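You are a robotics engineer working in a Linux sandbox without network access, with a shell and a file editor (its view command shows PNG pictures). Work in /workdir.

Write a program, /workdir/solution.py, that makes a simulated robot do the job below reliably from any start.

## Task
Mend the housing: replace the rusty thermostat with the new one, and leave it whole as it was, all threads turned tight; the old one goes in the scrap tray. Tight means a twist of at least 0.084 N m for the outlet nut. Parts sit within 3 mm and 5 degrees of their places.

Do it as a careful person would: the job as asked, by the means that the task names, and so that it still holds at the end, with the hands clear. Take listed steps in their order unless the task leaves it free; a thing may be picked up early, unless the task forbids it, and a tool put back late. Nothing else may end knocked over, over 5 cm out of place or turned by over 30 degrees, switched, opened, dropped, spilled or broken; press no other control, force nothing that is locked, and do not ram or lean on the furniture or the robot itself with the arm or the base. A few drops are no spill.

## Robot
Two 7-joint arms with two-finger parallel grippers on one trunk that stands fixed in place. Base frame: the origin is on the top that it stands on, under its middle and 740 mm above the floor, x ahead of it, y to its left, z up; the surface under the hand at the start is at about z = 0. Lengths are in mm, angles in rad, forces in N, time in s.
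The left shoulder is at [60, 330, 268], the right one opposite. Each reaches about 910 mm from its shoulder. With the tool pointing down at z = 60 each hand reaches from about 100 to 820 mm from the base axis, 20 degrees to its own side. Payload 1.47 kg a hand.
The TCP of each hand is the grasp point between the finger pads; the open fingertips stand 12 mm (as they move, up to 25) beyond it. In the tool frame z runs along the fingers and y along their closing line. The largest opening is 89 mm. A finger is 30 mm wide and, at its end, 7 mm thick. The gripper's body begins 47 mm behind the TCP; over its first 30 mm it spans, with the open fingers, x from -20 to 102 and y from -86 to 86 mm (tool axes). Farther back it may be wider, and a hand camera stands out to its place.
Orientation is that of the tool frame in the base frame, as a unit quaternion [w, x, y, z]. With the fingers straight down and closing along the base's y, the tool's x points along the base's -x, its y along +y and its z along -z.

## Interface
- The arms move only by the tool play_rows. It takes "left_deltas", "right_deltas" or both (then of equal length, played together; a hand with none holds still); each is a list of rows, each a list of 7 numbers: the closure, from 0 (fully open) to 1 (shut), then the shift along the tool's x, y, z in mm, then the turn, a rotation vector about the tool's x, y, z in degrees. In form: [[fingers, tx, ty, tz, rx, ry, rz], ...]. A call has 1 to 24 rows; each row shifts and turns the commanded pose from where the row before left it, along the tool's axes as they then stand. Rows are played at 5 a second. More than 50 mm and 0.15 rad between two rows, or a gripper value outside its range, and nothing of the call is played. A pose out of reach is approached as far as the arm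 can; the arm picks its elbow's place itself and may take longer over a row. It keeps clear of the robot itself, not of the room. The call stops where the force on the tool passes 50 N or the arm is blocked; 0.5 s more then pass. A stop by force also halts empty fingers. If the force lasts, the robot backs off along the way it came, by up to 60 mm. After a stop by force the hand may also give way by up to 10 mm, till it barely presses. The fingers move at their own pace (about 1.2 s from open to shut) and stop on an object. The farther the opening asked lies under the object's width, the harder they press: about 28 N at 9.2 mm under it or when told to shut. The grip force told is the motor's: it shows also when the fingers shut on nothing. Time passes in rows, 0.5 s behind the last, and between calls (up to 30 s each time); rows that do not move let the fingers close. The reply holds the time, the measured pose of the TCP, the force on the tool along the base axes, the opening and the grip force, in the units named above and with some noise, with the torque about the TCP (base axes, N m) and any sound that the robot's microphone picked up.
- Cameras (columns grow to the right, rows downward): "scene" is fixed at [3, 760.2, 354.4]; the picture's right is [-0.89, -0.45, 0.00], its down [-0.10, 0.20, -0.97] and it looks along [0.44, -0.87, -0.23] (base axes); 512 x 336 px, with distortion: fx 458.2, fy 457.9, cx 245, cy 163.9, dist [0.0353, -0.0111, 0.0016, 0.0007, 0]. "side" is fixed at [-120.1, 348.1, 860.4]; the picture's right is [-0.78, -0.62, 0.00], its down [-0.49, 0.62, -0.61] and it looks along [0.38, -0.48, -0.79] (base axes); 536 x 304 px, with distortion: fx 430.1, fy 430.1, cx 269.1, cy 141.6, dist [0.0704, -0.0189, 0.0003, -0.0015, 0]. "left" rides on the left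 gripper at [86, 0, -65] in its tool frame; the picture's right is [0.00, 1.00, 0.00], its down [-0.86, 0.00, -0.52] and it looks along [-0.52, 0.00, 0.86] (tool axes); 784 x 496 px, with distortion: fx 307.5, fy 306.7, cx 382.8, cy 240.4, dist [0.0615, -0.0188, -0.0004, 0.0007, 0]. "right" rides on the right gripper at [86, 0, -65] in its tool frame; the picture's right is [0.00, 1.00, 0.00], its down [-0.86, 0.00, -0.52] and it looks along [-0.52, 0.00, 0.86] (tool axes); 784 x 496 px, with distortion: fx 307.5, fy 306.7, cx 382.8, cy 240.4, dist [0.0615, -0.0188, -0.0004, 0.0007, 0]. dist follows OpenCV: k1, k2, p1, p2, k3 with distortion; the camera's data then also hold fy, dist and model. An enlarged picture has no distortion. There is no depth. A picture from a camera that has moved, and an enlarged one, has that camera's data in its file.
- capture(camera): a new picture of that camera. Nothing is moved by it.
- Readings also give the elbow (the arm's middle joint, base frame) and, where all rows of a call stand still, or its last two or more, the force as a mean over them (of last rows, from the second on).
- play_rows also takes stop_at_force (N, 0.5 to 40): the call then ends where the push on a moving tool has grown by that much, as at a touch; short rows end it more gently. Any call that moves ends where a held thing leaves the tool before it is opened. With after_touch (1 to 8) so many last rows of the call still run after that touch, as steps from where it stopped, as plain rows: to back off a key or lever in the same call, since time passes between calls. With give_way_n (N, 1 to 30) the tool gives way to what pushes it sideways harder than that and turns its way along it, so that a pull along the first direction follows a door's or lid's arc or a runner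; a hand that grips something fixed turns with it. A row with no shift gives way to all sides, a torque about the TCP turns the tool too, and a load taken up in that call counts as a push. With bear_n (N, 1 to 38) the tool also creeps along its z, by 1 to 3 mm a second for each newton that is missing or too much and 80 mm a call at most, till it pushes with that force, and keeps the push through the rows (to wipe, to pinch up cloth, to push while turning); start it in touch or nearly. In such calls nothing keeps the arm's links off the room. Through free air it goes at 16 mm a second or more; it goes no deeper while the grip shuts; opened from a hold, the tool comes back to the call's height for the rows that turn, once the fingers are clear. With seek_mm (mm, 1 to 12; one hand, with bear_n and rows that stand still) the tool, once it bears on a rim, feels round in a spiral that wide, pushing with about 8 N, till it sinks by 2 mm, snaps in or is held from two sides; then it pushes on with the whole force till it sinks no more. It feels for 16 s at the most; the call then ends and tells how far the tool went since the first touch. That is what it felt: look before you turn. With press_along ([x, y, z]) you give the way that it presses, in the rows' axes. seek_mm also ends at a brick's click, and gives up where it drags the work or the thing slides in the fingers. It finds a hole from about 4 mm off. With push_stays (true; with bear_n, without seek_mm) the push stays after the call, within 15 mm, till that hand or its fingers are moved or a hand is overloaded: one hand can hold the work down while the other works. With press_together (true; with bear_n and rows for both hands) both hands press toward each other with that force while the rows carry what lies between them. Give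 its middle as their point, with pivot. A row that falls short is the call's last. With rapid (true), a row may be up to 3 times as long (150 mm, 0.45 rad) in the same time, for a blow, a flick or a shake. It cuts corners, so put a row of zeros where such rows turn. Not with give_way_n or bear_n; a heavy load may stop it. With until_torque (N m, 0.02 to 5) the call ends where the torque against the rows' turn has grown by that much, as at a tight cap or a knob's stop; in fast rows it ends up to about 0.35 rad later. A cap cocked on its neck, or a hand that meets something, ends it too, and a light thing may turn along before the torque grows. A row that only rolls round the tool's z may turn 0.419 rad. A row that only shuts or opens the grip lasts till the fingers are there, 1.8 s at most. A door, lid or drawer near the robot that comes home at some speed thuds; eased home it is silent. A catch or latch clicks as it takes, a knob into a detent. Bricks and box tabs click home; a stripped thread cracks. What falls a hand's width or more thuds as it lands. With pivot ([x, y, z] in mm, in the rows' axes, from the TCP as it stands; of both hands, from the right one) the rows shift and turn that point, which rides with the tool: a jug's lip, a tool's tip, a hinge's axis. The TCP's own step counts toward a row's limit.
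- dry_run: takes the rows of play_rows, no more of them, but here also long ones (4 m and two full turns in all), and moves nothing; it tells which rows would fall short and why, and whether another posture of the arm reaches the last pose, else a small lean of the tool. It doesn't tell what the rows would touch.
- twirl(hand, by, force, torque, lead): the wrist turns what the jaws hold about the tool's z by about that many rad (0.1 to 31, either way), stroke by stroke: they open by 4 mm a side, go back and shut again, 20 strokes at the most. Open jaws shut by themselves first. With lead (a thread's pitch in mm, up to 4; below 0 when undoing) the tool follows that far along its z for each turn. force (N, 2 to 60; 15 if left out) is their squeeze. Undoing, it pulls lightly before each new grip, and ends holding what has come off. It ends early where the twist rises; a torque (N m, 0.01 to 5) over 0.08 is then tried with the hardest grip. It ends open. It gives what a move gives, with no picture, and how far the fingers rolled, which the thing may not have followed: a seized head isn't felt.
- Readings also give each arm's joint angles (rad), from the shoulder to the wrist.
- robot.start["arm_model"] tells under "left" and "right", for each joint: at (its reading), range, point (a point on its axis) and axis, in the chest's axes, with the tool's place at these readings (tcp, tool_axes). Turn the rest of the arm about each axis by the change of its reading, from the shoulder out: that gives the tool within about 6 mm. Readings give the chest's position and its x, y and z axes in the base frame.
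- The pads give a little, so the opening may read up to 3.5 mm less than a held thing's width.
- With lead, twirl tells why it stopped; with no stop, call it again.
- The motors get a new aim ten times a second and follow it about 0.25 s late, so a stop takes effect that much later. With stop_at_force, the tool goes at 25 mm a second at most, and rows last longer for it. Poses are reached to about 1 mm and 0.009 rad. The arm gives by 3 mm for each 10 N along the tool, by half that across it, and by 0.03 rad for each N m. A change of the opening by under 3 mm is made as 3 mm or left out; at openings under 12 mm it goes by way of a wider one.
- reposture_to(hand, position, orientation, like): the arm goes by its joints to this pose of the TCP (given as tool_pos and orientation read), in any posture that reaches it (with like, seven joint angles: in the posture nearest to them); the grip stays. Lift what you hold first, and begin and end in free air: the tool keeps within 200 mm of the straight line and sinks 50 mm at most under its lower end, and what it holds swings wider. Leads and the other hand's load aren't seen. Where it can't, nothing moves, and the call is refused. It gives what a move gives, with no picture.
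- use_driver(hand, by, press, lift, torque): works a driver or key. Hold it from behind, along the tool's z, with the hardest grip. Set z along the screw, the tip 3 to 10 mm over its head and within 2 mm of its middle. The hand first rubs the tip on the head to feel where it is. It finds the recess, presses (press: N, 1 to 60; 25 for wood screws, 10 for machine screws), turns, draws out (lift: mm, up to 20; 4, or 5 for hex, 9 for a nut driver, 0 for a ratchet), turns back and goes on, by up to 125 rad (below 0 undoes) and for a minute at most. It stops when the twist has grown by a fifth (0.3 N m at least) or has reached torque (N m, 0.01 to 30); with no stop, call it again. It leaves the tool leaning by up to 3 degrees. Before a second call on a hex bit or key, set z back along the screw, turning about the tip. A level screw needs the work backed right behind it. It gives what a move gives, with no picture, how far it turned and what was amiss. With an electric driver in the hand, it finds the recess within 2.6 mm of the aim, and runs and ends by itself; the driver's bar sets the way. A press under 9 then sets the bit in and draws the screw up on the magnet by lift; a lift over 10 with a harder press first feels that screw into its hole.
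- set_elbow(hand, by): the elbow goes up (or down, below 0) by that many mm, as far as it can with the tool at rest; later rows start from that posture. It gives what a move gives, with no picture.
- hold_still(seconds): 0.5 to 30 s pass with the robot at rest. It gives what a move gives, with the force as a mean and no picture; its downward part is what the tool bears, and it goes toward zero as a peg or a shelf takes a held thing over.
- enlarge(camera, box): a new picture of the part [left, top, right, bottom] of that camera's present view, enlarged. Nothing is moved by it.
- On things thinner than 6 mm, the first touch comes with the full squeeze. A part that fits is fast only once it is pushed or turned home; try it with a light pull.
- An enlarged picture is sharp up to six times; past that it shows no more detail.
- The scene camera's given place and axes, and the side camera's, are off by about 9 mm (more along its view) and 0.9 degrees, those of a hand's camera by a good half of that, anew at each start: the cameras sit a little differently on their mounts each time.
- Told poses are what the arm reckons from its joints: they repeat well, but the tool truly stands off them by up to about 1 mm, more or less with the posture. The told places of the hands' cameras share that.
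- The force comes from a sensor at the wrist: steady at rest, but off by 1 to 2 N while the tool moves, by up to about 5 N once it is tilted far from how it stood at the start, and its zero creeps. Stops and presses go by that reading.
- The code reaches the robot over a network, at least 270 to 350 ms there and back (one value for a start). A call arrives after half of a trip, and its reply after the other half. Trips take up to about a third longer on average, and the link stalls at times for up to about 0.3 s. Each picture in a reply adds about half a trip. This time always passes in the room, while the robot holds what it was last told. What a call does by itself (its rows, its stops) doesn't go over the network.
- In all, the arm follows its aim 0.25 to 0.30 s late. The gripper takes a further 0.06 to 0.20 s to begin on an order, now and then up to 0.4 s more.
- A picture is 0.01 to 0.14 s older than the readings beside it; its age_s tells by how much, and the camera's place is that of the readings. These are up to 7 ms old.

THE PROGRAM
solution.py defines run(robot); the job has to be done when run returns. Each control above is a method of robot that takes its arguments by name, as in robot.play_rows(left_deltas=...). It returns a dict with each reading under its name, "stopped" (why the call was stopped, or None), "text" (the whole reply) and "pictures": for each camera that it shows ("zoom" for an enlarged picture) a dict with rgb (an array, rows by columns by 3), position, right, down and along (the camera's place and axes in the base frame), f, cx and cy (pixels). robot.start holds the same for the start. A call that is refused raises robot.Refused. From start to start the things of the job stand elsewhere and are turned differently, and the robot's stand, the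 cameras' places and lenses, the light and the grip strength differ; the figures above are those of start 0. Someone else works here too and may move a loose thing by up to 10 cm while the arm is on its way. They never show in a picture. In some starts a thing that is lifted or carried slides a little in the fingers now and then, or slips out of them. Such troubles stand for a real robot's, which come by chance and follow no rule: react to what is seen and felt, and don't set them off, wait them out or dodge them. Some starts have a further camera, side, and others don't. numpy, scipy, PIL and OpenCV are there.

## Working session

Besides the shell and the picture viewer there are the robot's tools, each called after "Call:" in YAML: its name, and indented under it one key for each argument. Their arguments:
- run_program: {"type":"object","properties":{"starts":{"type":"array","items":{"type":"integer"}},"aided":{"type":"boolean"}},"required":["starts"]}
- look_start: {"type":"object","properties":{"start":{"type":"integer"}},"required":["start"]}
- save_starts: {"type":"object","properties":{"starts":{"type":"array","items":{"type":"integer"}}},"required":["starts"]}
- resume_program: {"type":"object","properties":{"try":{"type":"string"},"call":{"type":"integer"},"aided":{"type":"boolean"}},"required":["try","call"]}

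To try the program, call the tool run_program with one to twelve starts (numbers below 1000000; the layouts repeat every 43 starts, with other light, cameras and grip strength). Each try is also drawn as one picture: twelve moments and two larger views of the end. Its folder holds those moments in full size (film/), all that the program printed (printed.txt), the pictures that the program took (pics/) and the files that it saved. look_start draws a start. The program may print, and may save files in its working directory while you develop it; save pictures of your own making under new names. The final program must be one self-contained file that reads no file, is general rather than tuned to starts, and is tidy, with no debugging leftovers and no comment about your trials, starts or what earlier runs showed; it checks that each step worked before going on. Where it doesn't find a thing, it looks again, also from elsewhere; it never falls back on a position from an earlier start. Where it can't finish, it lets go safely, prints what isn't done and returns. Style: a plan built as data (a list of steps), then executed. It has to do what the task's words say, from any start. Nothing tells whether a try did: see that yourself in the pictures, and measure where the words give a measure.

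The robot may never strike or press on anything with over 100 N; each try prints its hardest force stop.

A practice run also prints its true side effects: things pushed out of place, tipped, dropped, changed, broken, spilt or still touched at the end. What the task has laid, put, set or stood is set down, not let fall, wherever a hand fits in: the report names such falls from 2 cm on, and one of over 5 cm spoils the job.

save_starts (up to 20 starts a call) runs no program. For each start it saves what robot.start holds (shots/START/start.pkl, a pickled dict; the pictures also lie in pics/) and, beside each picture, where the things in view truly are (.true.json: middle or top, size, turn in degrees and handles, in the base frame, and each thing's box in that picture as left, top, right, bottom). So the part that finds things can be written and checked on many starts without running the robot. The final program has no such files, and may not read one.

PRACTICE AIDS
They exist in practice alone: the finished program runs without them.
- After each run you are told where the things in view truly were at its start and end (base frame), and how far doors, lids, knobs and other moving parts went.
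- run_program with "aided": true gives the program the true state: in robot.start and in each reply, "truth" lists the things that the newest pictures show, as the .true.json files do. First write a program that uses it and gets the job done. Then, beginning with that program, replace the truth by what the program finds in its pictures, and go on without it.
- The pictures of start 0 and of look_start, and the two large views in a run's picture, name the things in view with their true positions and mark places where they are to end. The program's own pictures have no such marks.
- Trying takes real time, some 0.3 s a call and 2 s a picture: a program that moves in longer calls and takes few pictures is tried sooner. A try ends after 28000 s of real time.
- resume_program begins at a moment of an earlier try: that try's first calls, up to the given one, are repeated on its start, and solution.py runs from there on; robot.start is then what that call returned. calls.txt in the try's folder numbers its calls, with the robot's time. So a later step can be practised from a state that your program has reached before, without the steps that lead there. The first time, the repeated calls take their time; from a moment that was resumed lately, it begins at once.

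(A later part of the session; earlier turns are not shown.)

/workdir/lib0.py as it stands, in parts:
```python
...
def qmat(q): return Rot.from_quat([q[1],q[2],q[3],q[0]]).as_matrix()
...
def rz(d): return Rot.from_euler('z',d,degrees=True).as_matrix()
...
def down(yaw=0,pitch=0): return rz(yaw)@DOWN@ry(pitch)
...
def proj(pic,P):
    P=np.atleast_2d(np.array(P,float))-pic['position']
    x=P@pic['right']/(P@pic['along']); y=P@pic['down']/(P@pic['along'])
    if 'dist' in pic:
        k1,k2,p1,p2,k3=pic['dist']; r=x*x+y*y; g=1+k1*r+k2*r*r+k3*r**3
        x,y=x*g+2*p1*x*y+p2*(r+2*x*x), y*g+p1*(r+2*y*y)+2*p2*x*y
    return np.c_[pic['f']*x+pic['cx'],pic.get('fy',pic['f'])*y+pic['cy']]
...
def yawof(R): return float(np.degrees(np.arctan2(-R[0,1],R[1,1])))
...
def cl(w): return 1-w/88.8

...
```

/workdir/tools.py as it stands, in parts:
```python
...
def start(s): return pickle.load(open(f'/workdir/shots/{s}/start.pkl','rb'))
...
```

Call:
run_program:
  starts: [1,2,3,4]
  aided: true

```text
start 1: the program ran to its end; ended at 19 s after 9 calls; force stops 0; side effects: none; picture: runs/008_start1/film.png
truly, at the start (base frame, mm): new thermostat middle [273.0, 81.0, 21.0], turned -163.0 degrees; outlet gasket middle [450.0, 18.0, 64.0], turned 0.0 degrees; water outlet middle [450.0, 46.0, 102.0], turned 0.0 degrees; outlet nut middle [401.0, 30.0, 90.0], turned 0.0 degrees; outlet nut middle [499.0, 30.0, 90.0], turned 0.0 degrees; scrap tray top [770.0, 60.0, 4.0], turned 0.0 degrees; thermostat leaflet middle [367.0, 336.0, 133.0], turned 4.0 degrees; thermostat housing middle [450.0, 26.0, 49.0], turned 0.0 degrees; spares board middle [160.0, 40.0, 17.0], turned 0.0 degrees
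truly, at the end (base frame, mm): new thermostat middle [273.0, 81.0, 21.0], turned -163.0 degrees; outlet gasket middle [450.0, 18.0, 64.0], turned 0.0 degrees; water outlet middle [450.0, 46.0, 102.0], turned 0.0 degrees; outlet nut middle [401.0, 30.0, 90.0], turned 0.0 degrees; outlet nut middle [499.0, 30.0, 90.0], turned 0.0 degrees; scrap tray top [770.0, 60.0, 4.0], turned 0.0 degrees; thermostat leaflet middle [367.0, 336.0, 133.0], turned 4.0 degrees; thermostat housing middle [450.0, 26.0, 49.0], turned 0.0 degrees; spares board middle [160.0, 40.0, 17.0], turned 0.0 degrees
T0 1798362652.0132132 1610 2
plain 2.8 [0.747, -0.298, -0.311, 2.108, -0.094, 1.314, 1.527]
   right [427.4, -179.6, 305.5] yaw 119.6 F [-0.3, -0.1, -0.1] T [0.02, -0.05, 0.01] w 27.2 0.0 | time: 2.8 | right joints allow a turn about the tool's z of: [1.571, -5.585]
back 5.4 [1.45, -0.48, -0.862, 2.094, -0.363, 1.384, -2.424]
   right [426.3, -179.1, 305.6] yaw -0.0 F [0.0, -0.1, -0.3] T [0.02, 0.0, 0.0] w 27.2 0.1 | time: 5.6 | right joints allow a turn about the tool's z of: [5.76, -1.396]
rapid REF row 1 steps farther than a row can; nothing moved
rapidb REF row 1 steps farther than a row can; nothing moved
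lead 9.4 [0.726, -0.297, -0.29, 2.11, -0.087, 1.312, 1.52]
   right [426.6, -179.1, 305.1] yaw 119.7 F [-0.1, 0.0, -0.2] T [0.0, -0.02, 0.0] w 27.2 0.1 | time: 9.2 | right joints allow a turn about the tool's z of: [1.571, -5.585]
lead 13.9 [1.442, -0.475, -0.857, 2.094, -0.358, 1.382, -2.429]
   right [426.3, -179.4, 305.7] yaw -0.0 F [-0.2, -0.2, 0.1] T [0.03, -0.03, 0.0] w 27.2 0.1 | time: 12.0 | right joints allow a turn about the tool's z of: [5.76, -1.396]
13.9
18.5 17.9
20.2
21.6
T1 1798362673.5680594

start 2: the program ran to its end; ended at 19 s after 9 calls; force stops 0; side effects: none; picture: runs/008_start2/film.png
truly, at the start (base frame, mm): new thermostat middle [338.0, -23.0, 21.0], turned 39.0 degrees; outlet gasket middle [500.0, 18.0, 64.0], turned 0.0 degrees; water outlet middle [500.0, 46.0, 102.0], turned 0.0 degrees; outlet nut middle [451.0, 30.0, 90.0], turned 0.0 degrees; outlet nut middle [549.0, 30.0, 90.0], turned 0.0 degrees; scrap tray top [820.0, 60.0, 4.0], turned 0.0 degrees; thermostat leaflet middle [564.0, 279.0, 133.0], turned 1.0 degrees; thermostat housing middle [500.0, 26.0, 49.0], turned 0.0 degrees; spares board middle [210.0, 40.0, 17.0], turned 0.0 degrees
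truly, at the end (base frame, mm): new thermostat middle [338.0, -23.0, 21.0], turned 39.0 degrees; outlet gasket middle [500.0, 18.0, 64.0], turned 0.0 degrees; water outlet middle [500.0, 46.0, 102.0], turned 0.0 degrees; outlet nut middle [451.0, 30.0, 90.0], turned 0.0 degrees; outlet nut middle [549.0, 30.0, 90.0], turned 0.0 degrees; scrap tray top [820.0, 60.0, 4.0], turned 0.0 degrees; thermostat leaflet middle [564.0, 279.0, 133.0], turned 1.0 degrees; thermostat housing middle [500.0, 26.0, 49.0], turned 0.0 degrees; spares board middle [210.0, 40.0, 17.0], turned 0.0 degrees
T0 1798362648.8905168 1586 2
plain 3.0 [0.208, -0.461, 0.25, 2.129, 0.108, 1.461, 1.473]
   right [359.5, -154.2, 345.3] yaw 119.6 F [0.2, -0.1, -0.6] T [0.02, 0.01, -0.01] w 26.7 0.1 | time: 2.8 | right joints allow a turn about the tool's z of: [2.793, -5.934]
back 5.8 [1.004, -0.482, -0.365, 2.128, -0.162, 1.47, -2.447]
   right [359.7, -154.8, 345.0] yaw -0.0 F [-0.2, -0.1, 0.0] T [0.02, -0.04, 0.0] w 26.7 0.1 | time: 5.6 | right joints allow a turn about the tool's z of: [6.283, -1.745]
rapid REF row 1 steps farther than a row can; nothing moved
rapidb REF row 1 steps farther than a row can; nothing moved
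lead 9.8 [0.208, -0.461, 0.246, 2.133, 0.11, 1.457, 1.47]
   right [360.0, -154.9, 344.1] yaw 119.7 F [-0.5, 0.1, -0.3] T [0.0, -0.09, -0.01] w 26.7 0.1 | time: 9.1 | right joints allow a turn about the tool's z of: [2.793, -5.934]
lead 12.5 [0.998, -0.482, -0.36, 2.129, -0.161, 1.466, -2.449]
   right [360.3, -154.9, 345.0] yaw -0.0 F [0.2, 0.2, -0.7] T [-0.03, 0.02, 0.0] w 26.7 0.1 | time: 11.9 | right joints allow a turn about the tool's z of: [6.283, -1.745]
12.5
17.0 17.7
18.7
19.8
T1 1798362668.7088616

start 3: the program ran to its end; ended at 19 s after 9 calls; force stops 0; side effects: none; picture: runs/008_start3/film.png
truly, at the start (base frame, mm): new thermostat middle [419.0, -10.0, 21.0], turned 159.0 degrees; outlet gasket middle [550.0, 18.0, 64.0], turned 0.0 degrees; water outlet middle [550.0, 46.0, 102.0], turned 0.0 degrees; outlet nut middle [501.0, 30.0, 90.0], turned 0.0 degrees; outlet nut middle [599.0, 30.0, 90.0], turned 0.0 degrees; scrap tray top [870.0, 60.0, 4.0], turned 0.0 degrees; thermostat leaflet middle [489.0, 309.0, 133.0], turned -10.0 degrees; thermostat housing middle [550.0, 26.0, 49.0], turned 0.0 degrees; spares board middle [260.0, 40.0, 17.0], turned 0.0 degrees
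truly, at the end (base frame, mm): new thermostat middle [419.0, -10.0, 21.0], turned 159.0 degrees; outlet gasket middle [550.0, 18.0, 64.0], turned 0.0 degrees; water outlet middle [550.0, 46.0, 102.0], turned 0.0 degrees; outlet nut middle [501.0, 30.0, 90.0], turned 0.0 degrees; outlet nut middle [599.0, 30.0, 90.0], turned 0.0 degrees; scrap tray top [870.0, 60.0, 4.0], turned 0.0 degrees; thermostat leaflet middle [489.0, 309.0, 133.0], turned -10.0 degrees; thermostat housing middle [550.0, 26.0, 49.0], turned 0.0 degrees; spares board middle [260.0, 40.0, 17.0], turned 0.0 degrees
T0 1798362651.4038234 1598 2
plain 2.8 [0.695, -0.321, -0.279, 2.124, -0.091, 1.328, 1.504]
   right [422.2, -190.2, 307.4] yaw 119.6 F [0.0, 0.3, 0.1] T [-0.02, 0.01, 0.0] w 26.9 0.1 | time: 2.8 | right joints allow a turn about the tool's z of: [1.571, -5.585]
back 5.6 [1.426, -0.513, -0.845, 2.108, -0.382, 1.403, -2.429]
   right [422.4, -190.4, 307.3] yaw 0.2 F [0.1, -0.3, 0.1] T [0.06, 0.0, 0.0] w 26.9 0.1 | time: 5.8 | right joints allow a turn about the tool's z of: [5.76, -1.396]
rapid REF row 1 steps farther than a row can; nothing moved
rapidb REF row 1 steps farther than a row can; nothing moved
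lead 9.7 [0.67, -0.321, -0.26, 2.131, -0.082, 1.321, 1.492]
   right [422.3, -189.8, 306.4] yaw 119.9 F [-0.1, -0.1, 0.0] T [0.03, -0.01, 0.0] w 26.9 0.0 | time: 9.4 | right joints allow a turn about the tool's z of: [1.571, -5.585]
lead 12.4 [1.419, -0.513, -0.841, 2.11, -0.379, 1.401, -2.433]
   right [422.3, -190.4, 307.5] yaw 0.3 F [-0.2, 0.0, 0.0] T [0.0, -0.04, 0.0] w 26.9 0.0 | time: 12.3 | right joints allow a turn about the tool's z of: [5.76, -1.396]
12.4
17.6 18.2
19.2
20.3
T1 1798362671.7256553

start 4: the program ran to its end; ended at 19 s after 9 calls; force stops 0; side effects: none; picture: runs/008_start4/film.png
truly, at the start (base frame, mm): new thermostat middle [416.0, 122.0, 21.0], turned -110.0 degrees; outlet gasket middle [550.0, 18.0, 64.0], turned 0.0 degrees; water outlet middle [550.0, 46.0, 102.0], turned 0.0 degrees; outlet nut middle [501.0, 30.0, 90.0], turned 0.0 degrees; outlet nut middle [599.0, 30.0, 90.0], turned 0.0 degrees; scrap tray top [870.0, 60.0, 4.0], turned 0.0 degrees; thermostat leaflet middle [431.0, 312.0, 133.0], turned -8.0 degrees; thermostat housing middle [550.0, 26.0, 49.0], turned 0.0 degrees; spares board middle [260.0, 40.0, 17.0], turned 0.0 degrees
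truly, at the end (base frame, mm): new thermostat middle [416.0, 122.0, 21.0], turned -110.0 degrees; outlet gasket middle [550.0, 18.0, 64.0], turned 0.0 degrees; water outlet middle [550.0, 46.0, 102.0], turned 0.0 degrees; outlet nut middle [501.0, 30.0, 90.0], turned 0.0 degrees; outlet nut middle [599.0, 30.0, 90.0], turned 0.0 degrees; scrap tray top [870.0, 60.0, 4.0], turned 0.0 degrees; thermostat leaflet middle [431.0, 312.0, 133.0], turned -8.0 degrees; thermostat housing middle [550.0, 26.0, 49.0], turned 0.0 degrees; spares board middle [260.0, 40.0, 17.0], turned 0.0 degrees
T0 1798362651.7111173 1606 2
plain 2.8 [0.679, -0.298, -0.267, 2.201, -0.08, 1.232, 1.496]
   right [424.0, -184.9, 274.5] yaw 120.1 F [-0.2, 0.2, 0.2] T [-0.02, -0.03, 0.0] w 27.3 0.1 | time: 2.8 | right joints allow a turn about the tool's z of: [1.571, -5.411]
back 5.6 [1.412, -0.48, -0.869, 2.185, -0.372, 1.304, -2.438]
   right [423.6, -185.3, 274.1] yaw 0.2 F [-0.2, -0.5, -0.1] T [0.08, -0.02, 0.0] w 27.3 0.1 | time: 5.7 | right joints allow a turn about the tool's z of: [5.76, -1.222]
rapid REF row 1 steps farther than a row can; nothing moved
rapidb REF row 1 steps farther than a row can; nothing moved
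lead 9.6 [0.689, -0.298, -0.276, 2.203, -0.086, 1.23, 1.503]
   right [424.1, -185.0, 273.5] yaw 119.9 F [0.3, 0.0, 0.1] T [-0.01, 0.04, 0.0] w 27.3 0.1 | time: 9.3 | right joints allow a turn about the tool's z of: [1.571, -5.411]
lead 12.3 [1.401, -0.476, -0.86, 2.187, -0.368, 1.299, -2.443]
   right [423.7, -185.3, 274.0] yaw 0.3 F [-0.3, -0.1, 0.0] T [0.01, -0.04, 0.0] w 27.3 0.0 | time: 12.2 | right joints allow a turn about the tool's z of: [5.76, -1.222]
12.3
17.5 18.0
19.2
20.4
T1 1798362672.0700505
```

```bash
cd /workdir; ls runs; grep -H "^T[01]" runs/*/printed.txt; cut -c1-250 $(ls -d runs/*start3)/printed.txt
```

```text
003_start0
004_start0
005_start0
006_start0
007_start0
008_start1
008_start2
008_start3
008_start4
runs/008_start1/printed.txt:T0 1798362652.0132132 1610 2
runs/008_start1/printed.txt:T1 1798362673.5680594
runs/008_start2/printed.txt:T0 1798362648.8905168 1586 2
runs/008_start2/printed.txt:T1 1798362668.7088616
runs/008_start3/printed.txt:T0 1798362651.4038234 1598 2
runs/008_start3/printed.txt:T1 1798362671.7256553
runs/008_start4/printed.txt:T0 1798362651.7111173 1606 2
runs/008_start4/printed.txt:T1 1798362672.0700505
T0 1798362651.4038234 1598 2
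plain 2.8 [0.695, -0.321, -0.279, 2.124, -0.091, 1.328, 1.504]
   right [422.2, -190.2, 307.4] yaw 119.6 F [0.0, 0.3, 0.1] T [-0.02, 0.01, 0.0] w 26.9 0.1 | time: 2.8 | right joints allow a turn about the tool's z of: [1.571, -5.585]
back 5.6 [1.426, -0.513, -0.845, 2.108, -0.382, 1.403, -2.429]
   right [422.4, -190.4, 307.3] yaw 0.2 F [0.1, -0.3, 0.1] T [0.06, 0.0, 0.0] w 26.9 0.1 | time: 5.8 | right joints allow a turn about the tool's z of: [5.76, -1.396]
rapid REF row 1 steps farther than a row can; nothing moved
rapidb REF row 1 steps farther than a row can; nothing moved
lead 9.7 [0.67, -0.321, -0.26, 2.131, -0.082, 1.321, 1.492]
   right [422.3, -189.8, 306.4] yaw 119.9 F [-0.1, -0.1, 0.0] T [0.03, -0.01, 0.0] w 26.9 0.0 | time: 9.4 | right joints allow a turn about the tool's z of: [1.571, -5.585]
lead 12.4 [1.419, -0.513, -0.841, 2.11, -0.379, 1.401, -2.433]
   right [422.3, -190.4, 307.5] yaw 0.3 F [-0.2, 0.0, 0.0] T [0.0, -0.04, 0.0] w 26.9 0.0 | time: 12.3 | right joints allow a turn about the tool's z of: [5.76, -1.396]
12.4
17.6 18.2
19.2
20.3
T1 1798362671.7256553
```

```bash
cd /workdir; cat > lib1.py <<'E'
from lib0 import *
class Arm:
    def __init__(s,robot,h,shared=None):
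        s.r=robot; s.h=h; s.st=robot.start; s.last=robot.start; s.sg=1 if h=='left' else -1
        s.sh=np.array([60,330.*s.sg]); s.p,s.R=s.meas(); s.cl=0. if s.st[h+'_grip_force']<5 else 1.
        if s.cl==0: s.cl=max(0.,cl(s.st[h+'_gripper_width']))
        q7=np.degrees(s.st[h+'_joint angles'][6])*s.sg
        y=yawof(s.R); s.yaw=y+360*round((s.mid(s.p)+q7-y)/360); s.pitch=0.; s.cam=None
    def mid(s,p): return np.degrees(np.arctan2(p[1]-s.sh[1],p[0]-s.sh[0]))+180*s.sg
    def near(s,p,yaw,period=360,rel=0):
        return yaw+period*round((s.mid(p)+rel-yaw)/period)
    def meas(s): return np.array(s.st[s.h+'_tool_pos'],float),qmat(s.st[s.h+'_orientation'])
    def up(s,rep): s.last=rep; s.st={**s.st,**rep}; return rep
    def plan(s,p,yaw=None,pitch=None,step=45,ang=8.4):
        p=np.array(p,float); yaw=s.yaw if yaw is None else yaw; pitch=s.pitch if pitch is None else pitch
        d=np.linalg.norm(p-s.p)
        if pitch==0 and s.pitch==0 and np.linalg.norm((p-s.p)[:2])<1e-6 and d<3: ang=23.9 if ang==8.4 else ang
        n=max(1,int(math.ceil(max(d/step,np.hypot(yaw-s.yaw,pitch-s.pitch)/ang)-1e-6)))
        p0,y0,t0=s.p,s.yaw,s.pitch; rows=[]
        for i in range(1,n+1):
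            pi=p0+(p-p0)*i/n; Ri=down(y0+(yaw-y0)*i/n,t0+(pitch-t0)*i/n)
            rows.append([float(v) for v in [s.cl,*(s.R.T@(pi-s.p)),*Rot.from_matrix(s.R.T@Ri).as_rotvec(degrees=True)]])
            s.p,s.R=pi,Ri
        s.yaw,s.pitch=yaw,pitch
        return rows
    def play(s,rows,tag='',**k):
        for i in range(0,len(rows),24):
            rep=s.up(s.r.play_rows(**{s.h+'_deltas':rows[i:i+24]},**k))
            if rep['stopped']:
                if 'blocked' in rep['stopped'] or not k: raise RuntimeError(rep['text'])
                break
        s.log(tag); return rep
    def log(s,tag):
        p,R=s.meas(); h=s.h; st=s.st
        ex=[l[:90] for l in s.last['text'].split('\n') if not l.startswith(('left','right','chest','time'))]
        print(f"{st['time']:6.1f} {tag:8s}",np.round(s.p,1),round(s.yaw,1),'err',np.round(p-s.p,1),np.round(Rot.from_matrix(R@s.R.T).as_rotvec(degrees=True),1),'F',st[h+'_wrist_force'],'Tz',st[h+'_wrist_torque'][2],'w',st[h+'_gripper_width'],st[h+'_grip_force'],'q7',st[h+'_joint angles'][6],'el',[int(v) for v in st[h+'_elbow']],*ex)
    def go(s,*way,tag='go'):
        rows=[]
        for w in way: rows+=s.plan(*w)
        return s.play(rows,tag)
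    def grip(s,w):
        s.cl=float(np.clip(cl(w),0,1)); return s.play([[s.cl,0,0,0,0,0,0]],'grip')
    def probe(s,dz,force,step=2):
        rows=s.plan(s.p+[0,0,dz],step=step)
        rep=s.up(s.r.play_rows(**{s.h+'_deltas':rows},stop_at_force=force))
        if rep['stopped']: s.p=np.array([*s.p[:2],s.meas()[0][2]])
        s.log('probe'); return bool(rep['stopped'])
    def view(s):
        if s.cam is None: s.cam=s.up(s.r.capture(camera=s.h))
        h=s.h; p,R=s.meas(); c=s.cam['pictures'][h]
        p0=np.array(s.cam[h+'_tool_pos']); M=R@qmat(s.cam[h+'_orientation']).T
        d=dict(c); d['position']=p+M@(c['position']-p0)
        for k in ('right','down','along'): d[k]=M@c[k]
        return d
    def shot(s,name,P=None,half=None):
        if P is None: rep=s.up(s.r.capture(camera=s.h)); pic=rep['pictures'][s.h]; s.cam=rep
        else:
            pic=s.view(); u,v=proj(pic,P)[0]; w=half*pic['f']/((np.array(P)-pic['position'])@pic['along']); H,W=496,784
            rep=s.up(s.r.enlarge(camera=s.h,box=[int(x) for x in [max(0,u-w),max(0,v-w*H/W),min(W,u+w),min(H,v+w*H/W)]])); pic=rep['pictures']['zoom']
        pickle.dump({'pic':pic,'h':s.h,'st':{**s.st,'pictures':None}},open(name+'.pkl','wb')); return pic
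    def true(s,name):
        return [t for t in s.last.get('truth',[]) if 'centre' in t and name in t['name']]
    def tell(s,*names):
        for n in names:
            for t in s.true(n): print('      TRUE',t['name'],t['centre'],t['yaw'],t['tilt'])
E
cat > solution.py <<'E'
import sys; sys.path.insert(0,'/workdir')
from lib1 import *
def undo(a,c,yaw0):
    y=a.near(c,yaw0,60,-120); a.cl=cl(22)
    a.go(([*c[:2],190],),) ; a.go((a.p,y),([*c[:2],125],y))
    a.probe(-13.5,6,step=4)
    z0=a.p[2]
    a.grip(0)
    for i in range(14):
        rows=a.plan(a.p+[0,0,1.25*240/360],y+240,ang=24)
        if i>=9:
            a.play(rows,'turn')
            z=a.p[2]
            if not a.probe(6,3,step=1.5): break
            a.go(([*a.p[:2],z],)); rows=[]
        else: rows+=[[1.,0,0,0,0,0,0]]
        a.cl=cl(21); rows+=[[a.cl,0,0,0,0,0,0]]
        rows+=a.plan(a.p,y,ang=24); a.cl=1.; rows+=[[1.,0,0,0.01,0,0,0]]
        a.play(rows,'stroke'); 
    a.go((a.p+[0,0,60],)); a.shot('held'); a.tell('nut','housing')
def run(robot):
    T=[t for t in robot.start['truth'] if 'centre' in t]
    H=[t for t in T if 'housing' in t['name']][0]; hy=H['yaw']; M=rz(hy)
    O=np.array([*H['centre'][:2],0])+M@[0,4,0]
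    W=lambda u,v,z: O+M@[u,v,z]
    h='left' if hy<-45 else 'right'
    a=Arm(robot,h); o=Arm(robot,'right' if h=='left' else 'left')
    if h=='left': o.go(([o.p[0],o.p[1],400],),([520,-330,420],))
    else: o.go(([o.p[0],o.p[1],420],),([380,300,450],))
    a.go(([a.p[0],a.p[1],300],))
    tab=a.near(O,hy+90); pipe=a.near(O,hy-90)
    a.go((W(0,-50,260),a.near(O,hy+90,360)))
    for k,u in enumerate((-49,49)):
        undo(a,W(u,0,0),hy+90)
        spot=W(60+50*k,-130,0) if h=='right' else W(130,-30+60*k,0)
        a.go(([*spot[:2],a.p[2]],),([*spot[:2],32],))
        a.probe(-10,3,1); a.grip(24); a.go(([*spot[:2],60],)); a.shot(f'nut{k}'); a.shot(f'nutz{k}',spot+[0,0,5],30)
        a.go(([*spot[:2],200],))
    a.cl=cl(50); a.go((W(0,8,200),tab)); a.shot('o0'); a.go((W(0,8,140),)); a.probe(-14,5,3); a.shot('o1'); a.grip(0); a.shot('o2')
    a.probe(45,15,3); a.shot('o3'); a.tell('outlet','housing','rusty')
    spot=W(0,-200,0) if h=='right' else W(-20,-130,0)+[200,330,0]
    spot=W(-80,-200,0) if h=='right' else W(200,130,0)
    a.go((a.p+[0,0,30],),([*spot[:2],200],),([*spot[:2],68],)); a.shot('o4'); a.tell('water')
    a.probe(-12,3,1); a.grip(50); a.go(([*spot[:2],130],)); a.shot('o5'); a.tell('water')
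    a.go(([*spot[:2],220],),(W(0,0,220),),(W(0,0,150),)); a.shot('g0'); a.shot('g1',W(0,0,62),100)
    a.go((a.p,pipe),(W(0,-56,140),)); a.shot('g2');a.shot('g3',W(0,0,62),100); a.tell('gasket','housing','rusty')
E
```

```text
(no output)
```

Call:
run_program:
  starts: [0,3]
  aided: true

```text
start 0: the program crashed; ended at 88 s after 25 calls; force stops 0; side effects: none; picture: runs/009_start0/film.png
truly, at the start (base frame, mm): new thermostat middle [312.0, 175.0, 21.0], turned -51.0 degrees; outlet gasket middle [218.0, 50.0, 64.0], turned -90.0 degrees; water outlet middle [246.0, 50.0, 102.0], turned -90.0 degrees; outlet nut middle [230.0, 99.0, 90.0], turned -90.0 degrees; outlet nut middle [230.0, 1.0, 90.0], turned -90.0 degrees; scrap tray top [260.0, -270.0, 4.0], turned -90.0 degrees; thermostat leaflet middle [511.0, 109.0, 133.0], turned -94.0 degrees; thermostat housing middle [226.0, 50.0, 49.0], turned -90.0 degrees; spares board middle [240.0, 340.0, 17.0], turned -90.0 degrees; scrap tray middle [260.0, -270.0, 15.0], turned -90.0 degrees
truly, at the end (base frame, mm): new thermostat middle [312.0, 175.0, 21.0], turned -51.0 degrees; outlet gasket middle [218.0, 50.0, 64.0], turned -90.0 degrees; water outlet middle [246.0, 50.0, 102.0], turned -90.0 degrees; outlet nut middle [201.0, -79.0, 5.0], turned 151.0 degrees; outlet nut middle [230.0, 1.0, 90.0], turned -90.0 degrees; scrap tray top [260.0, -270.0, 4.0], turned -90.0 degrees; thermostat housing middle [226.0, 50.0, 49.0], turned -90.0 degrees; scrap tray middle [260.0, -270.0, 15.0], turned -90.0 degrees; thermostat leaflet middle [511.0, 109.0, 133.0], turned -94.0 degrees; spares board middle [240.0, 340.0, 17.0], turned -90.0 degrees
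 117.3] 0.0 err [0.1 0.3 1.1] [ 0.   0.  -0.2] F [-0.6, 1.0, -0.2] Tz 0.0 w 12.7 28.1 q7 -2.243 el [1, 393, 552]
  66.3 stroke   [230.   99.  118.2] 0.0 err [-0.1  0.3  1.3] [-0.2 -0.1 -0.1] F [-0.4, 0.1, -0.5] Tz 0.0 w 12.7 27.7 q7 -2.238 el [0, 396, 551]
  73.0 stroke   [230.  99. 119.] 0.0 err [0.1 0.4 1.7] [-0.1 -0.2  0.2] F [-0.3, 0.1, -0.4] Tz 0.01 w 13.3 27.9 q7 -2.231 el [1, 397, 551]
  75.9 turn     [230.   99.  119.8] 240.0 err [-0.2  0.2  1.6] [-0.1  0.1  0. ] F [-0.8, -0.5, -0.3] Tz 0.01 w 13.3 27.8 q7 1.475 el [-107, 304, 512]
  77.6 probe    [230.   99.  125.8] 240.0 err [-0.2  0.5  1.8] [0. 0. 0.] F [-0.4, 0.2, -0.4] Tz 0.0 w 13.3 27.3 q7 1.477 el [-111, 306, 511]
  78.8 go       [230.   99.  185.8] 240.0 err [0.1 0.6 2.1] [0. 0. 0.] F [-0.1, -0.2, -0.4] Tz 0.01 w 13.3 28.0 q7 1.491 el [-131, 316, 495]
      TRUE outlet nut [230.0, 100.0, 164.0] 151.0 0
      TRUE outlet nut [230.0, 1.0, 90.0] -90.0 0
      TRUE thermostat housing [226.0, 50.0, 49.0] -90.0 0
  82.0 go       [200. -80.  32.] 240.0 err [-0.  -0.8  2.4] [-0.1  0.1  0. ] F [-0.4, 0.1, -0.4] Tz 0.01 w 13.3 28.4 q7 1.721 el [-30, 174, 505]
  84.4 probe    [200.  -80.   28.1] 240.0 err [0.4 0.3 0. ] [0. 0. 0.] F [-0.1, -0.3, 0.0] Tz 0.01 w 13.3 28.2 q7 1.707 el [-31, 172, 503] stopped in row 8 (left hand): the force on the tool changed by as much as was asked; the c
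  85.9 grip     [200.  -80.   28.1] 240.0 err [0.5 0.3 0. ] [0. 0. 0.] F [-0.1, -0.1, -0.3] Tz 0.01 w 24.4 0.1 q7 1.707 el [-31, 172, 503]
  87.0 go       [200. -80.  60.] 240.0 err [-0.   0.4  0. ] [-0.1  0.1  0. ] F [-0.4, -0.4, -0.3] Tz 0.01 w 24.4 0.1 q7 1.77 el [-31, 193, 516]
Traceback (most recent call last):
  File "solution.py", line 37, in run
    a.probe(-10,3,1); a.grip(24); a.go(([*spot[:2],60],)); a.shot(f'nut{k}'); a.shot(f'nutz{k}',spot+[0,0,5],30)
                                                                              ~~~~~~^^^^^^^^^^^^^^^^^^^^^^^^^^^^
  File "/workdir/lib1.py", line 58, in shot
    pic=s.view(); u,v=proj(pic,P)[0]; w=half*pic['f']/((np.array(P)-pic['position'])@pic['along']); H,W=496,784
  File "/workdir/lib1.py", line 51, in view
    p0=np.array(s.cam[h+'_tool_pos']); M=R@qmat(s.cam[h+'_orientation']).T
                ~~~~~^^^^^^^^^^^^^^^
KeyError: 'left_tool_pos'

start 3: the program crashed; ended at 95 s after 26 calls; force stops 0; side effects: none; picture: runs/009_start3/film.png
truly, at the start (base frame, mm): new thermostat middle [419.0, -10.0, 21.0], turned 159.0 degrees; outlet gasket middle [550.0, 18.0, 64.0], turned 0.0 degrees; water outlet middle [550.0, 46.0, 102.0], turned 0.0 degrees; outlet nut middle [501.0, 30.0, 90.0], turned 0.0 degrees; outlet nut middle [599.0, 30.0, 90.0], turned 0.0 degrees; scrap tray top [870.0, 60.0, 4.0], turned 0.0 degrees; thermostat leaflet middle [489.0, 309.0, 133.0], turned -10.0 degrees; thermostat housing middle [550.0, 26.0, 49.0], turned 0.0 degrees; spares board middle [260.0, 40.0, 17.0], turned 0.0 degrees
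truly, at the end (base frame, mm): new thermostat middle [419.0, -10.0, 21.0], turned 159.0 degrees; outlet gasket middle [550.0, 18.0, 64.0], turned 0.0 degrees; water outlet middle [550.0, 46.0, 102.0], turned 0.0 degrees; outlet nut middle [611.0, -99.0, 5.0], turned -120.0 degrees; outlet nut middle [599.0, 30.0, 90.0], turned 0.0 degrees; scrap tray top [870.0, 60.0, 4.0], turned 0.0 degrees; thermostat housing middle [550.0, 26.0, 49.0], turned 0.0 degrees; scrap tray middle [870.0, 60.0, 15.0], turned 0.0 degrees; thermostat leaflet middle [489.0, 309.0, 133.0], turned -10.0 degrees; spares board middle [260.0, 40.0, 17.0], turned 0.0 degrees
.2 -0.2] F [-0.8, 0.0, 0.0] Tz -0.01 w 12.7 26.7 q7 1.929 el [136, -145, 488]
  72.6 stroke   [501.   30.  118.2] -270.0 err [0.2 0.4 1.2] [-0.2 -0.1 -0.1] F [-0.3, 0.4, 0.0] Tz 0.02 w 12.7 27.0 q7 1.923 el [134, -143, 486]
  79.6 stroke   [501.  30. 119.] -270.0 err [ 0.  -0.1  2.1] [ 0.2 -0.2  0.1] F [0.0, 0.1, 0.3] Tz 0.01 w 12.7 27.1 q7 1.923 el [136, -146, 490]
  82.5 turn     [501.   30.  119.8] -30.0 err [0.  0.1 1.8] [0.  0.  0.1] F [-0.3, 0.2, -0.3] Tz 0.0 w 12.7 27.1 q7 -1.974 el [187, -213, 510]
  84.2 probe    [501.   30.  125.8] -30.0 err [ 0.3 -0.1  2.4] [ 0.   0.  -0.1] F [0.2, -0.2, -0.2] Tz 0.01 w 12.7 27.1 q7 -1.97 el [184, -214, 512]
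  85.5 go       [501.   30.  185.8] -30.0 err [-0.4 -0.6  1.6] [-0.1  0.  -0.1] F [-0.2, 0.3, -0.4] Tz 0.01 w 12.7 27.3 q7 -1.96 el [174, -227, 522]
      TRUE outlet nut [501.0, 30.0, 165.0] -120.0 0
      TRUE outlet nut [599.0, 30.0, 90.0] 0.0 0
      TRUE thermostat housing [550.0, 26.0, 49.0] 0.0 0
  88.6 go       [ 610. -100.   32.] -30.0 err [0.2 0.4 2.6] [ 0.1 -0.1 -0.1] F [0.0, 0.2, 0.1] Tz 0.0 w 12.7 26.6 q7 -2.299 el [257, -226, 466]
  91.3 probe    [ 610.  -100.    28.4] -30.0 err [0.4 0.6 0. ] [ 0.   0.  -0.1] F [0.4, -0.2, 0.4] Tz 0.02 w 12.7 27.0 q7 -2.297 el [259, -224, 463] stopped in row 9 (right hand): the force on the tool changed by as much as was asked; the 
  92.8 grip     [ 610.  -100.    28.4] -30.0 err [ 0.3  0.5 -0.1] [ 0.   0.  -0.1] F [0.2, -0.2, 0.1] Tz 0.02 w 24.5 0.0 q7 -2.297 el [259, -224, 463]
  94.0 go       [ 610. -100.   60.] -30.0 err [0.2 0.7 0.1] [ 0.1 -0.  -0.1] F [-0.1, 0.2, 0.2] Tz 0.0 w 24.5 0.0 q7 -2.288 el [249, -231, 475]
Traceback (most recent call last):
  File "solution.py", line 37, in run
    a.probe(-10,3,1); a.grip(24); a.go(([*spot[:2],60],)); a.shot(f'nut{k}'); a.shot(f'nutz{k}',spot+[0,0,5],30)
                                                                              ~~~~~~^^^^^^^^^^^^^^^^^^^^^^^^^^^^
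  File "/workdir/lib1.py", line 58, in shot
    pic=s.view(); u,v=proj(pic,P)[0]; w=half*pic['f']/((np.array(P)-pic['position'])@pic['along']); H,W=496,784
  File "/workdir/lib1.py", line 51, in view
    p0=np.array(s.cam[h+'_tool_pos']); M=R@qmat(s.cam[h+'_orientation']).T
                ~~~~~^^^^^^^^^^^^^^^
KeyError: 'right_tool_pos'
```

```bash
cd /workdir; ls runs | tail -2; cut -c1-230 runs/009_start3/printed.txt
```

```text
009_start0
009_start3
   2.6 go       [380. 300. 450.] 0.0 err [ 0.3 -0.4 -0.1] [0. 0. 0.] F [0.1, -0.1, 0.1] Tz 0.0 w 88.8 0.0 q7 -2.943 el [-10, 372, 554]
   3.8 go       [ 422.1 -190.   300. ] -0.1 err [ 0.4 -0.1  0.2] [ 0.  0. -0.] F [0.1, -0.1, 0.2] Tz 0.0 w 88.8 0.1 q7 -2.417 el [83, -450, 540]
  12.2 go       [550. -20. 260.] -270.0 err [1.  0.  0.3] [-0.1  0.2 -0.2] F [-0.2, 0.0, -0.1] Tz 0.0 w 88.8 0.1 q7 1.874 el [155, -177, 504]
  14.3 go       [501.  30. 190.] -270.0 err [0.5 0.  0.5] [-0.   0.2 -0. ] F [0.3, 0.1, -0.1] Tz 0.0 w 21.6 0.0 q7 1.958 el [127, -161, 503]
  15.8 go       [501.  30. 125.] -270.0 err [ 0.7 -0.4  1. ] [-0.   0.2 -0. ] F [-0.2, -0.4, 0.0] Tz 0.0 w 21.6 0.1 q7 1.915 el [134, -143, 487]
  17.5 probe    [501.   30.  111.5] -270.0 err [0.6 0.  0.1] [-0.   0.2 -0. ] F [-0.1, 0.0, 0.0] Tz 0.01 w 21.6 0.1 q7 1.904 el [136, -139, 483]
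  19.2 grip     [501.   30.  111.5] -270.0 err [0.2 0.2 0.3] [-0.   0.2  0.2] F [-1.4, -0.1, 0.2] Tz 0.01 w 12.7 26.8 q7 1.906 el [136, -139, 483]
  25.9 stroke   [501.   30.  112.3] -270.0 err [ 0.2  0.  -0. ] [ 0.  -0.2 -0.2] F [-0.3, -0.6, 0.0] Tz -0.01 w 12.7 26.8 q7 1.916 el [135, -142, 486]
  32.5 stroke   [501.   30.  113.2] -270.0 err [0.3 0.8 1.1] [ 0.  -0.2  0.1] F [0.2, 1.8, 1.6] Tz 0.01 w 12.7 26.6 q7 1.913 el [135, -142, 486]
  39.4 stroke   [501.  30. 114.] -270.0 err [0.1 0.  0.9] [ 0.2  0.  -0.2] F [0.2, -0.1, 0.0] Tz 0.0 w 12.7 27.1 q7 1.906 el [134, -139, 485]
  45.9 stroke   [501.   30.  114.8] -270.0 err [0.3 0.5 0.9] [ 0.2  0.  -0.2] F [-1.3, -0.7, 0.0] Tz -0.01 w 12.7 26.4 q7 1.916 el [136, -143, 487]
  52.6 stroke   [501.   30.  115.7] -270.0 err [ 0.4 -0.1  1.1] [ 0.   0.  -0.2] F [-0.1, -0.8, 0.1] Tz 0.0 w 12.7 26.9 q7 1.916 el [135, -141, 486]
  59.1 stroke   [501.   30.  116.5] -270.0 err [0.1 0.4 1.7] [-0.   0.2 -0.1] F [0.3, 0.5, 0.1] Tz -0.01 w 12.7 27.3 q7 1.916 el [135, -143, 487]
  65.9 stroke   [501.   30.  117.3] -270.0 err [0.1 0.1 1.9] [ 0.  -0.2 -0.2] F [-0.8, 0.0, 0.0] Tz -0.01 w 12.7 26.7 q7 1.929 el [136, -145, 488]
  72.6 stroke   [501.   30.  118.2] -270.0 err [0.2 0.4 1.2] [-0.2 -0.1 -0.1] F [-0.3, 0.4, 0.0] Tz 0.02 w 12.7 27.0 q7 1.923 el [134, -143, 486]
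  79.6 stroke   [501.  30. 119.] -270.0 err [ 0.  -0.1  2.1] [ 0.2 -0.2  0.1] F [0.0, 0.1, 0.3] Tz 0.01 w 12.7 27.1 q7 1.923 el [136, -146, 490]
  82.5 turn     [501.   30.  119.8] -30.0 err [0.  0.1 1.8] [0.  0.  0.1] F [-0.3, 0.2, -0.3] Tz 0.0 w 12.7 27.1 q7 -1.974 el [187, -213, 510]
  84.2 probe    [501.   30.  125.8] -30.0 err [ 0.3 -0.1  2.4] [ 0.   0.  -0.1] F [0.2, -0.2, -0.2] Tz 0.01 w 12.7 27.1 q7 -1.97 el [184, -214, 512]
  85.5 go       [501.   30.  185.8] -30.0 err [-0.4 -0.6  1.6] [-0.1  0.  -0.1] F [-0.2, 0.3, -0.4] Tz 0.01 w 12.7 27.3 q7 -1.96 el [174, -227, 522]
      TRUE outlet nut [501.0, 30.0, 165.0] -120.0 0
      TRUE outlet nut [599.0, 30.0, 90.0] 0.0 0
      TRUE thermostat housing [550.0, 26.0, 49.0] 0.0 0
  88.6 go       [ 610. -100.   32.] -30.0 err [0.2 0.4 2.6] [ 0.1 -0.1 -0.1] F [0.0, 0.2, 0.1] Tz 0.0 w 12.7 26.6 q7 -2.299 el [257, -226, 466]
  91.3 probe    [ 610.  -100.    28.4] -30.0 err [0.4 0.6 0. ] [ 0.   0.  -0.1] F [0.4, -0.2, 0.4] Tz 0.02 w 12.7 27.0 q7 -2.297 el [259, -224, 463] stopped in row 9 (right hand): the force on the tool changed by as much as was as
  92.8 grip     [ 610.  -100.    28.4] -30.0 err [ 0.3  0.5 -0.1] [ 0.   0.  -0.1] F [0.2, -0.2, 0.1] Tz 0.02 w 24.5 0.0 q7 -2.297 el [259, -224, 463]
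  94.0 go       [ 610. -100.   60.] -30.0 err [0.2 0.7 0.1] [ 0.1 -0.  -0.1] F [-0.1, 0.2, 0.2] Tz 0.0 w 24.5 0.0 q7 -2.288 el [249, -231, 475]
Traceback (most recent call last):
  File "solution.py", line 37, in run
    a.probe(-10,3,1); a.grip(24); a.go(([*spot[:2],60],)); a.shot(f'nut{k}'); a.shot(f'nutz{k}',spot+[0,0,5],30)
                                                                              ~~~~~~^^^^^^^^^^^^^^^^^^^^^^^^^^^^
  File "/workdir/lib1.py", line 58, in shot
    pic=s.view(); u,v=proj(pic,P)[0]; w=half*pic['f']/((np.array(P)-pic['position'])@pic['along']); H,W=496,784
  File "/workdir/lib1.py", line 51, in view
    p0=np.array(s.cam[h+'_tool_pos']); M=R@qmat(s.cam[h+'_orientation']).T
                ~~~~~^^^^^^^^^^^^^^^
KeyError: 'right_tool_pos'
```

```bash
cd /workdir; python3 - <<'E'
s=open('lib1.py').read()
s=s.replace("""            rows.append([float(v) for v in [s.cl,*(s.R.T@(pi-s.p)),*Rot.from_matrix(s.R.T@Ri).as_rotvec(degrees=True)]])
            s.p,s.R=pi,Ri""","""            t=np.round(s.R.T@(pi-s.p),1); w=np.round(Rot.from_matrix(s.R.T@Ri).as_rotvec(degrees=True),1)
            if ang>9: w=np.array([0,0,np.clip(w[2],-24,24)])
            rows.append([float(v) for v in [s.cl,*t,*w]])
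            s.p,s.R=s.p+s.R@t,s.R@Rot.from_rotvec(w,degrees=True).as_matrix()""")
s=s.replace("np.linalg.norm((p-s.p)[:2])<1e-6","np.linalg.norm((p-s.p)[:2])<0.2")
s=s.replace("""        if s.cam is None: s.cam=s.up(s.r.capture(camera=s.h))""","""        if s.cam is None: s.up(s.r.capture(camera=s.h)); s.cam=s.st""")
s=s.replace("s.cam=rep\n","s.cam=s.st\n")
open('lib1.py','w').write(s)
s=open('solution.py').read()
s=s.replace("a.cl=1.; rows+=[[1.,0,0,0.01,0,0,0]]","a.cl=1.; rows+=[[1.,0,0,0,0,0,0]]")
open('solution.py','w').write(s)
E
```

```text
(no output)
```

Call:
run_program:
  starts: [0,3]
  aided: true

```text
start 0: the program ran to its end; ended at 211 s after 73 calls; force stops 0; side effects: none; picture: runs/010_start0/film.png
truly, at the start (base frame, mm): new thermostat middle [312.0, 175.0, 21.0], turned -51.0 degrees; outlet gasket middle [218.0, 50.0, 64.0], turned -90.0 degrees; water outlet middle [246.0, 50.0, 102.0], turned -90.0 degrees; outlet nut middle [230.0, 99.0, 90.0], turned -90.0 degrees; outlet nut middle [230.0, 1.0, 90.0], turned -90.0 degrees; scrap tray top [260.0, -270.0, 4.0], turned -90.0 degrees; thermostat leaflet middle [511.0, 109.0, 133.0], turned -94.0 degrees; thermostat housing middle [226.0, 50.0, 49.0], turned -90.0 degrees; spares board middle [240.0, 340.0, 17.0], turned -90.0 degrees; scrap tray middle [260.0, -270.0, 15.0], turned -90.0 degrees
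truly, at the end (base frame, mm): new thermostat middle [312.0, 175.0, 21.0], turned -51.0 degrees; outlet gasket middle [339.0, -150.0, 2.0], turned -90.0 degrees; water outlet middle [367.0, -150.0, 40.0], turned -90.0 degrees; outlet nut middle [201.0, -79.0, 5.0], turned 150.0 degrees; outlet nut middle [260.0, -80.0, 5.0], turned 150.0 degrees; rusty thermostat middle [230.0, 50.0, 56.0], turned -90.0 degrees; scrap tray top [260.0, -270.0, 4.0], turned -90.0 degrees; thermostat housing middle [226.0, 50.0, 49.0], turned -90.0 degrees; spares board middle [240.0, 340.0, 17.0], turned -90.0 degrees; thermostat leaflet middle [511.0, 109.0, 133.0], turned -94.0 degrees; scrap tray middle [260.0, -270.0, 15.0], turned -90.0 degrees
6 0.1] [-0.2 -0.1  0. ] F [-0.1, 0.1, -0.6] Tz -0.01 w 24.4 0.0 q7 2.435 el [168, 253, 534]
 175.2 go       [260. -80. 200.] 240.0 err [-0.4  0.4 -0.3] [-0.1 -0.1  0. ] F [-0.5, -0.1, -0.6] Tz 0.0 w 24.4 0.0 q7 2.143 el [75, 284, 562]
 182.8 go       [238.  50. 200.] 0.0 err [0.2 0.3 0.1] [-0.3  0.1 -0.2] F [-0.5, 0.1, -0.5] Tz 0.01 w 50.4 0.0 q7 -2.238 el [-7, 379, 554]
 184.7 go       [238.  50. 140.] 0.0 err [-0.5  0.9  0.1] [-0.1  0.2  0. ] F [-0.5, 0.4, -0.5] Tz 0.0 w 50.4 0.2 q7 -2.225 el [14, 358, 560]
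 186.5 probe    [238.  50. 126.] 0.0 err [-0.2  0.4 -0.5] [-0.2  0.1  0. ] F [-0.4, 0.1, -0.3] Tz 0.0 w 50.4 0.0 q7 -2.222 el [20, 351, 562]
 188.7 grip     [238.  50. 126.] 0.0 err [-0.1  0.2 -0.4] [-0.2  0.1  0. ] F [-0.2, -0.5, -0.6] Tz 0.02 w 32.0 27.7 q7 -2.222 el [20, 351, 562]
 193.1 probe    [238.  50. 171.] 0.0 err [-0.1  0.  -0.2] [-0.3  0.1  0. ] F [-0.4, 0.0, -2.6] Tz 0.0 w 32.0 27.4 q7 -2.229 el [2, 372, 556]
      TRUE outlet gasket [218.0, 50.0, 108.0] -90.0 0
      TRUE water outlet [246.0, 50.0, 146.0] -90.0 0
      TRUE outlet nut [201.0, -79.0, 5.0] 150.0 0
      TRUE outlet nut [260.0, -80.0, 5.0] 150.0 0
      TRUE thermostat housing [226.0, 50.0, 49.0] -90.0 0
      TRUE rusty thermostat [230.0, 50.0, 56.0] -90.0 0
 196.7 go       [ 360. -150.   68.] 0.0 err [-0.6  0.2 -0.2] [-0.2  0.1  0. ] F [-0.4, 0.5, -2.8] Tz 0.01 w 32.0 28.6 q7 -2.021 el [185, 185, 496]
      TRUE water outlet [367.0, -150.0, 44.0] -90.0 0
 199.6 probe    [ 360.  -150.    63.7] 0.0 err [-0.8  0.2  0. ] [-0.2  0.1  0. ] F [-0.8, 0.1, -2.5] Tz 0.0 w 32.0 27.9 q7 -2.018 el [187, 184, 493] stopped in row 8 (left hand): the force on the tool changed by as much as was asked; the c
 201.1 grip     [ 360.  -150.    63.7] 0.0 err [-0.7  0.   0.2] [-0.2  0.1  0. ] F [-0.9, 0.3, -0.7] Tz 0.01 w 50.4 0.0 q7 -2.018 el [187, 184, 493]
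 202.3 go       [ 360. -150.  130.] 0.0 err [-0.4  0.6 -0.6] [0.  0.1 0. ] F [-0.6, 0.0, -0.6] Tz 0.01 w 50.4 0.1 q7 -2.037 el [171, 203, 513]
      TRUE water outlet [367.0, -150.0, 40.0] -90.0 0
 205.8 go       [230.  50. 150.] 0.0 err [-0.3  0.8 -0.4] [0.1 0.2 0. ] F [-0.7, 0.3, -0.7] Tz 0.01 w 50.4 0.1 q7 -2.222 el [2, 365, 557]
 209.7 go       [174.  50. 140.] 180.0 err [ 0.2  0.5 -0.7] [-0.2 -0.1  0. ] F [-0.8, 0.0, -0.4] Tz 0.01 w 50.4 0.1 q7 0.709 el [-100, 343, 519]
      TRUE outlet gasket [339.0, -150.0, 2.0] -90.0 0
      TRUE thermostat housing [226.0, 50.0, 49.0] -90.0 0
      TRUE rusty thermostat [230.0, 50.0, 56.0] -90.0 0

start 3: the program ran to its end; ended at 220 s after 74 calls; force stops 0; side effects: none; picture: runs/010_start3/film.png
truly, at the start (base frame, mm): new thermostat middle [419.0, -10.0, 21.0], turned 159.0 degrees; outlet gasket middle [550.0, 18.0, 64.0], turned 0.0 degrees; water outlet middle [550.0, 46.0, 102.0], turned 0.0 degrees; outlet nut middle [501.0, 30.0, 90.0], turned 0.0 degrees; outlet nut middle [599.0, 30.0, 90.0], turned 0.0 degrees; scrap tray top [870.0, 60.0, 4.0], turned 0.0 degrees; thermostat leaflet middle [489.0, 309.0, 133.0], turned -10.0 degrees; thermostat housing middle [550.0, 26.0, 49.0], turned 0.0 degrees; spares board middle [260.0, 40.0, 17.0], turned 0.0 degrees
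truly, at the end (base frame, mm): new thermostat middle [419.0, -10.0, 21.0], turned 159.0 degrees; outlet gasket middle [470.0, -191.0, 2.0], turned 0.0 degrees; water outlet middle [470.0, -163.0, 40.0], turned 0.0 degrees; outlet nut middle [610.0, -100.0, 5.0], turned -119.0 degrees; outlet nut middle [659.0, -99.0, 5.0], turned -120.0 degrees; rusty thermostat middle [550.0, 30.0, 56.0], turned 0.0 degrees; scrap tray top [870.0, 60.0, 4.0], turned 0.0 degrees; thermostat housing middle [550.0, 26.0, 49.0], turned 0.0 degrees; spares board middle [260.0, 40.0, 17.0], turned 0.0 degrees; thermostat leaflet middle [489.0, 309.0, 133.0], turned -10.0 degrees; scrap tray middle [870.0, 60.0, 15.0], turned 0.0 degrees
 -0. ] F [0.1, -0.2, -0.2] Tz 0.02 w 24.5 0.1 q7 -2.292 el [282, -232, 440]
 184.1 go       [ 660. -100.  200.] -30.0 err [-0.2  0.  -0.6] [-0.  0. -0.] F [0.3, 0.0, -0.7] Tz 0.01 w 24.5 0.0 q7 -2.274 el [260, -246, 472]
 191.7 go       [550.  38. 200.] -270.0 err [ 0.2  0.7 -0.2] [-0.1 -0.1 -0.1] F [0.3, 0.1, -0.3] Tz 0.01 w 50.4 0.1 q7 1.958 el [170, -152, 480]
 193.6 go       [550.  38. 140.] -270.0 err [-0.2  0.5  0.4] [-0.2  0.   0.1] F [0.5, 0.1, 0.2] Tz 0.01 w 50.4 0.0 q7 1.929 el [173, -141, 469]
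 195.5 probe    [550.  38. 126.] -270.0 err [ 0.3  0.4 -0.3] [-0.2  0.   0.1] F [0.3, 0.1, 0.0] Tz 0.01 w 50.4 0.0 q7 1.922 el [175, -139, 465]
 197.8 grip     [550.  38. 126.] -270.0 err [-0.   0.6 -0.2] [-0.2  0.   0.1] F [-0.8, -0.1, -0.1] Tz 0.01 w 31.9 27.4 q7 1.922 el [175, -139, 465]
 202.2 probe    [550.  38. 171.] -270.0 err [-0.1 -0.1  0.1] [-0.2  0.   0.1] F [0.4, 0.3, -2.2] Tz 0.0 w 31.9 27.0 q7 1.948 el [172, -149, 476]
      TRUE outlet gasket [550.0, 17.0, 108.0] 0.0 0
      TRUE water outlet [550.0, 45.0, 146.0] 0.0 0
      TRUE outlet nut [610.0, -100.0, 5.0] -119.0 0
      TRUE outlet nut [659.0, -99.0, 5.0] -120.0 0
      TRUE thermostat housing [550.0, 26.0, 49.0] 0.0 0
      TRUE rusty thermostat [550.0, 30.0, 56.0] 0.0 0
 205.5 go       [ 470. -170.   68.] -270.0 err [-0.1 -0.2  0.5] [-0.2  0.   0.1] F [0.3, -0.2, -2.0] Tz 0.0 w 31.9 26.8 q7 1.66 el [129, -230, 540]
      TRUE water outlet [470.0, -163.0, 43.0] 0.0 0
 208.2 probe    [ 470. -170.   64.] -270.0 err [ 0.2 -0.1  0. ] [-0.2  0.   0.1] F [0.3, 0.1, -2.2] Tz 0.01 w 31.9 26.7 q7 1.649 el [131, -227, 538] stopped in row 7 (right hand): the force on the tool changed by as much as was asked; the 
 209.8 grip     [ 470. -170.   64.] -270.0 err [ 0.3 -0.2  0.2] [-0.2  0.   0.1] F [0.3, 0.2, -0.2] Tz 0.01 w 50.4 0.1 q7 1.649 el [131, -227, 538]
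 211.1 go       [ 470. -170.  130.] -270.0 err [ 0.1 -0.  -0.4] [-0.  -0.1  0.1] F [0.3, 0.1, 0.0] Tz 0.0 w 50.4 0.2 q7 1.868 el [112, -287, 558]
      TRUE water outlet [470.0, -163.0, 40.0] 0.0 0
 214.5 go       [550.  30. 150.] -270.0 err [-0.6 -0.4 -0.5] [-0.2  0.   0.1] F [0.2, -0.2, -0.3] Tz 0.0 w 50.4 0.1 q7 1.899 el [168, -141, 470]
 218.5 go       [550. -26. 140.] -90.0 err [-0.6  0.5 -0.1] [-0.2  0.   0.2] F [0.4, 0.2, -0.2] Tz 0.0 w 50.4 0.0 q7 -1.114 el [192, -215, 509]
      TRUE outlet gasket [470.0, -191.0, 2.0] 0.0 0
      TRUE thermostat housing [550.0, 26.0, 49.0] 0.0 0
      TRUE rusty thermostat [550.0, 30.0, 56.0] 0.0 0
```

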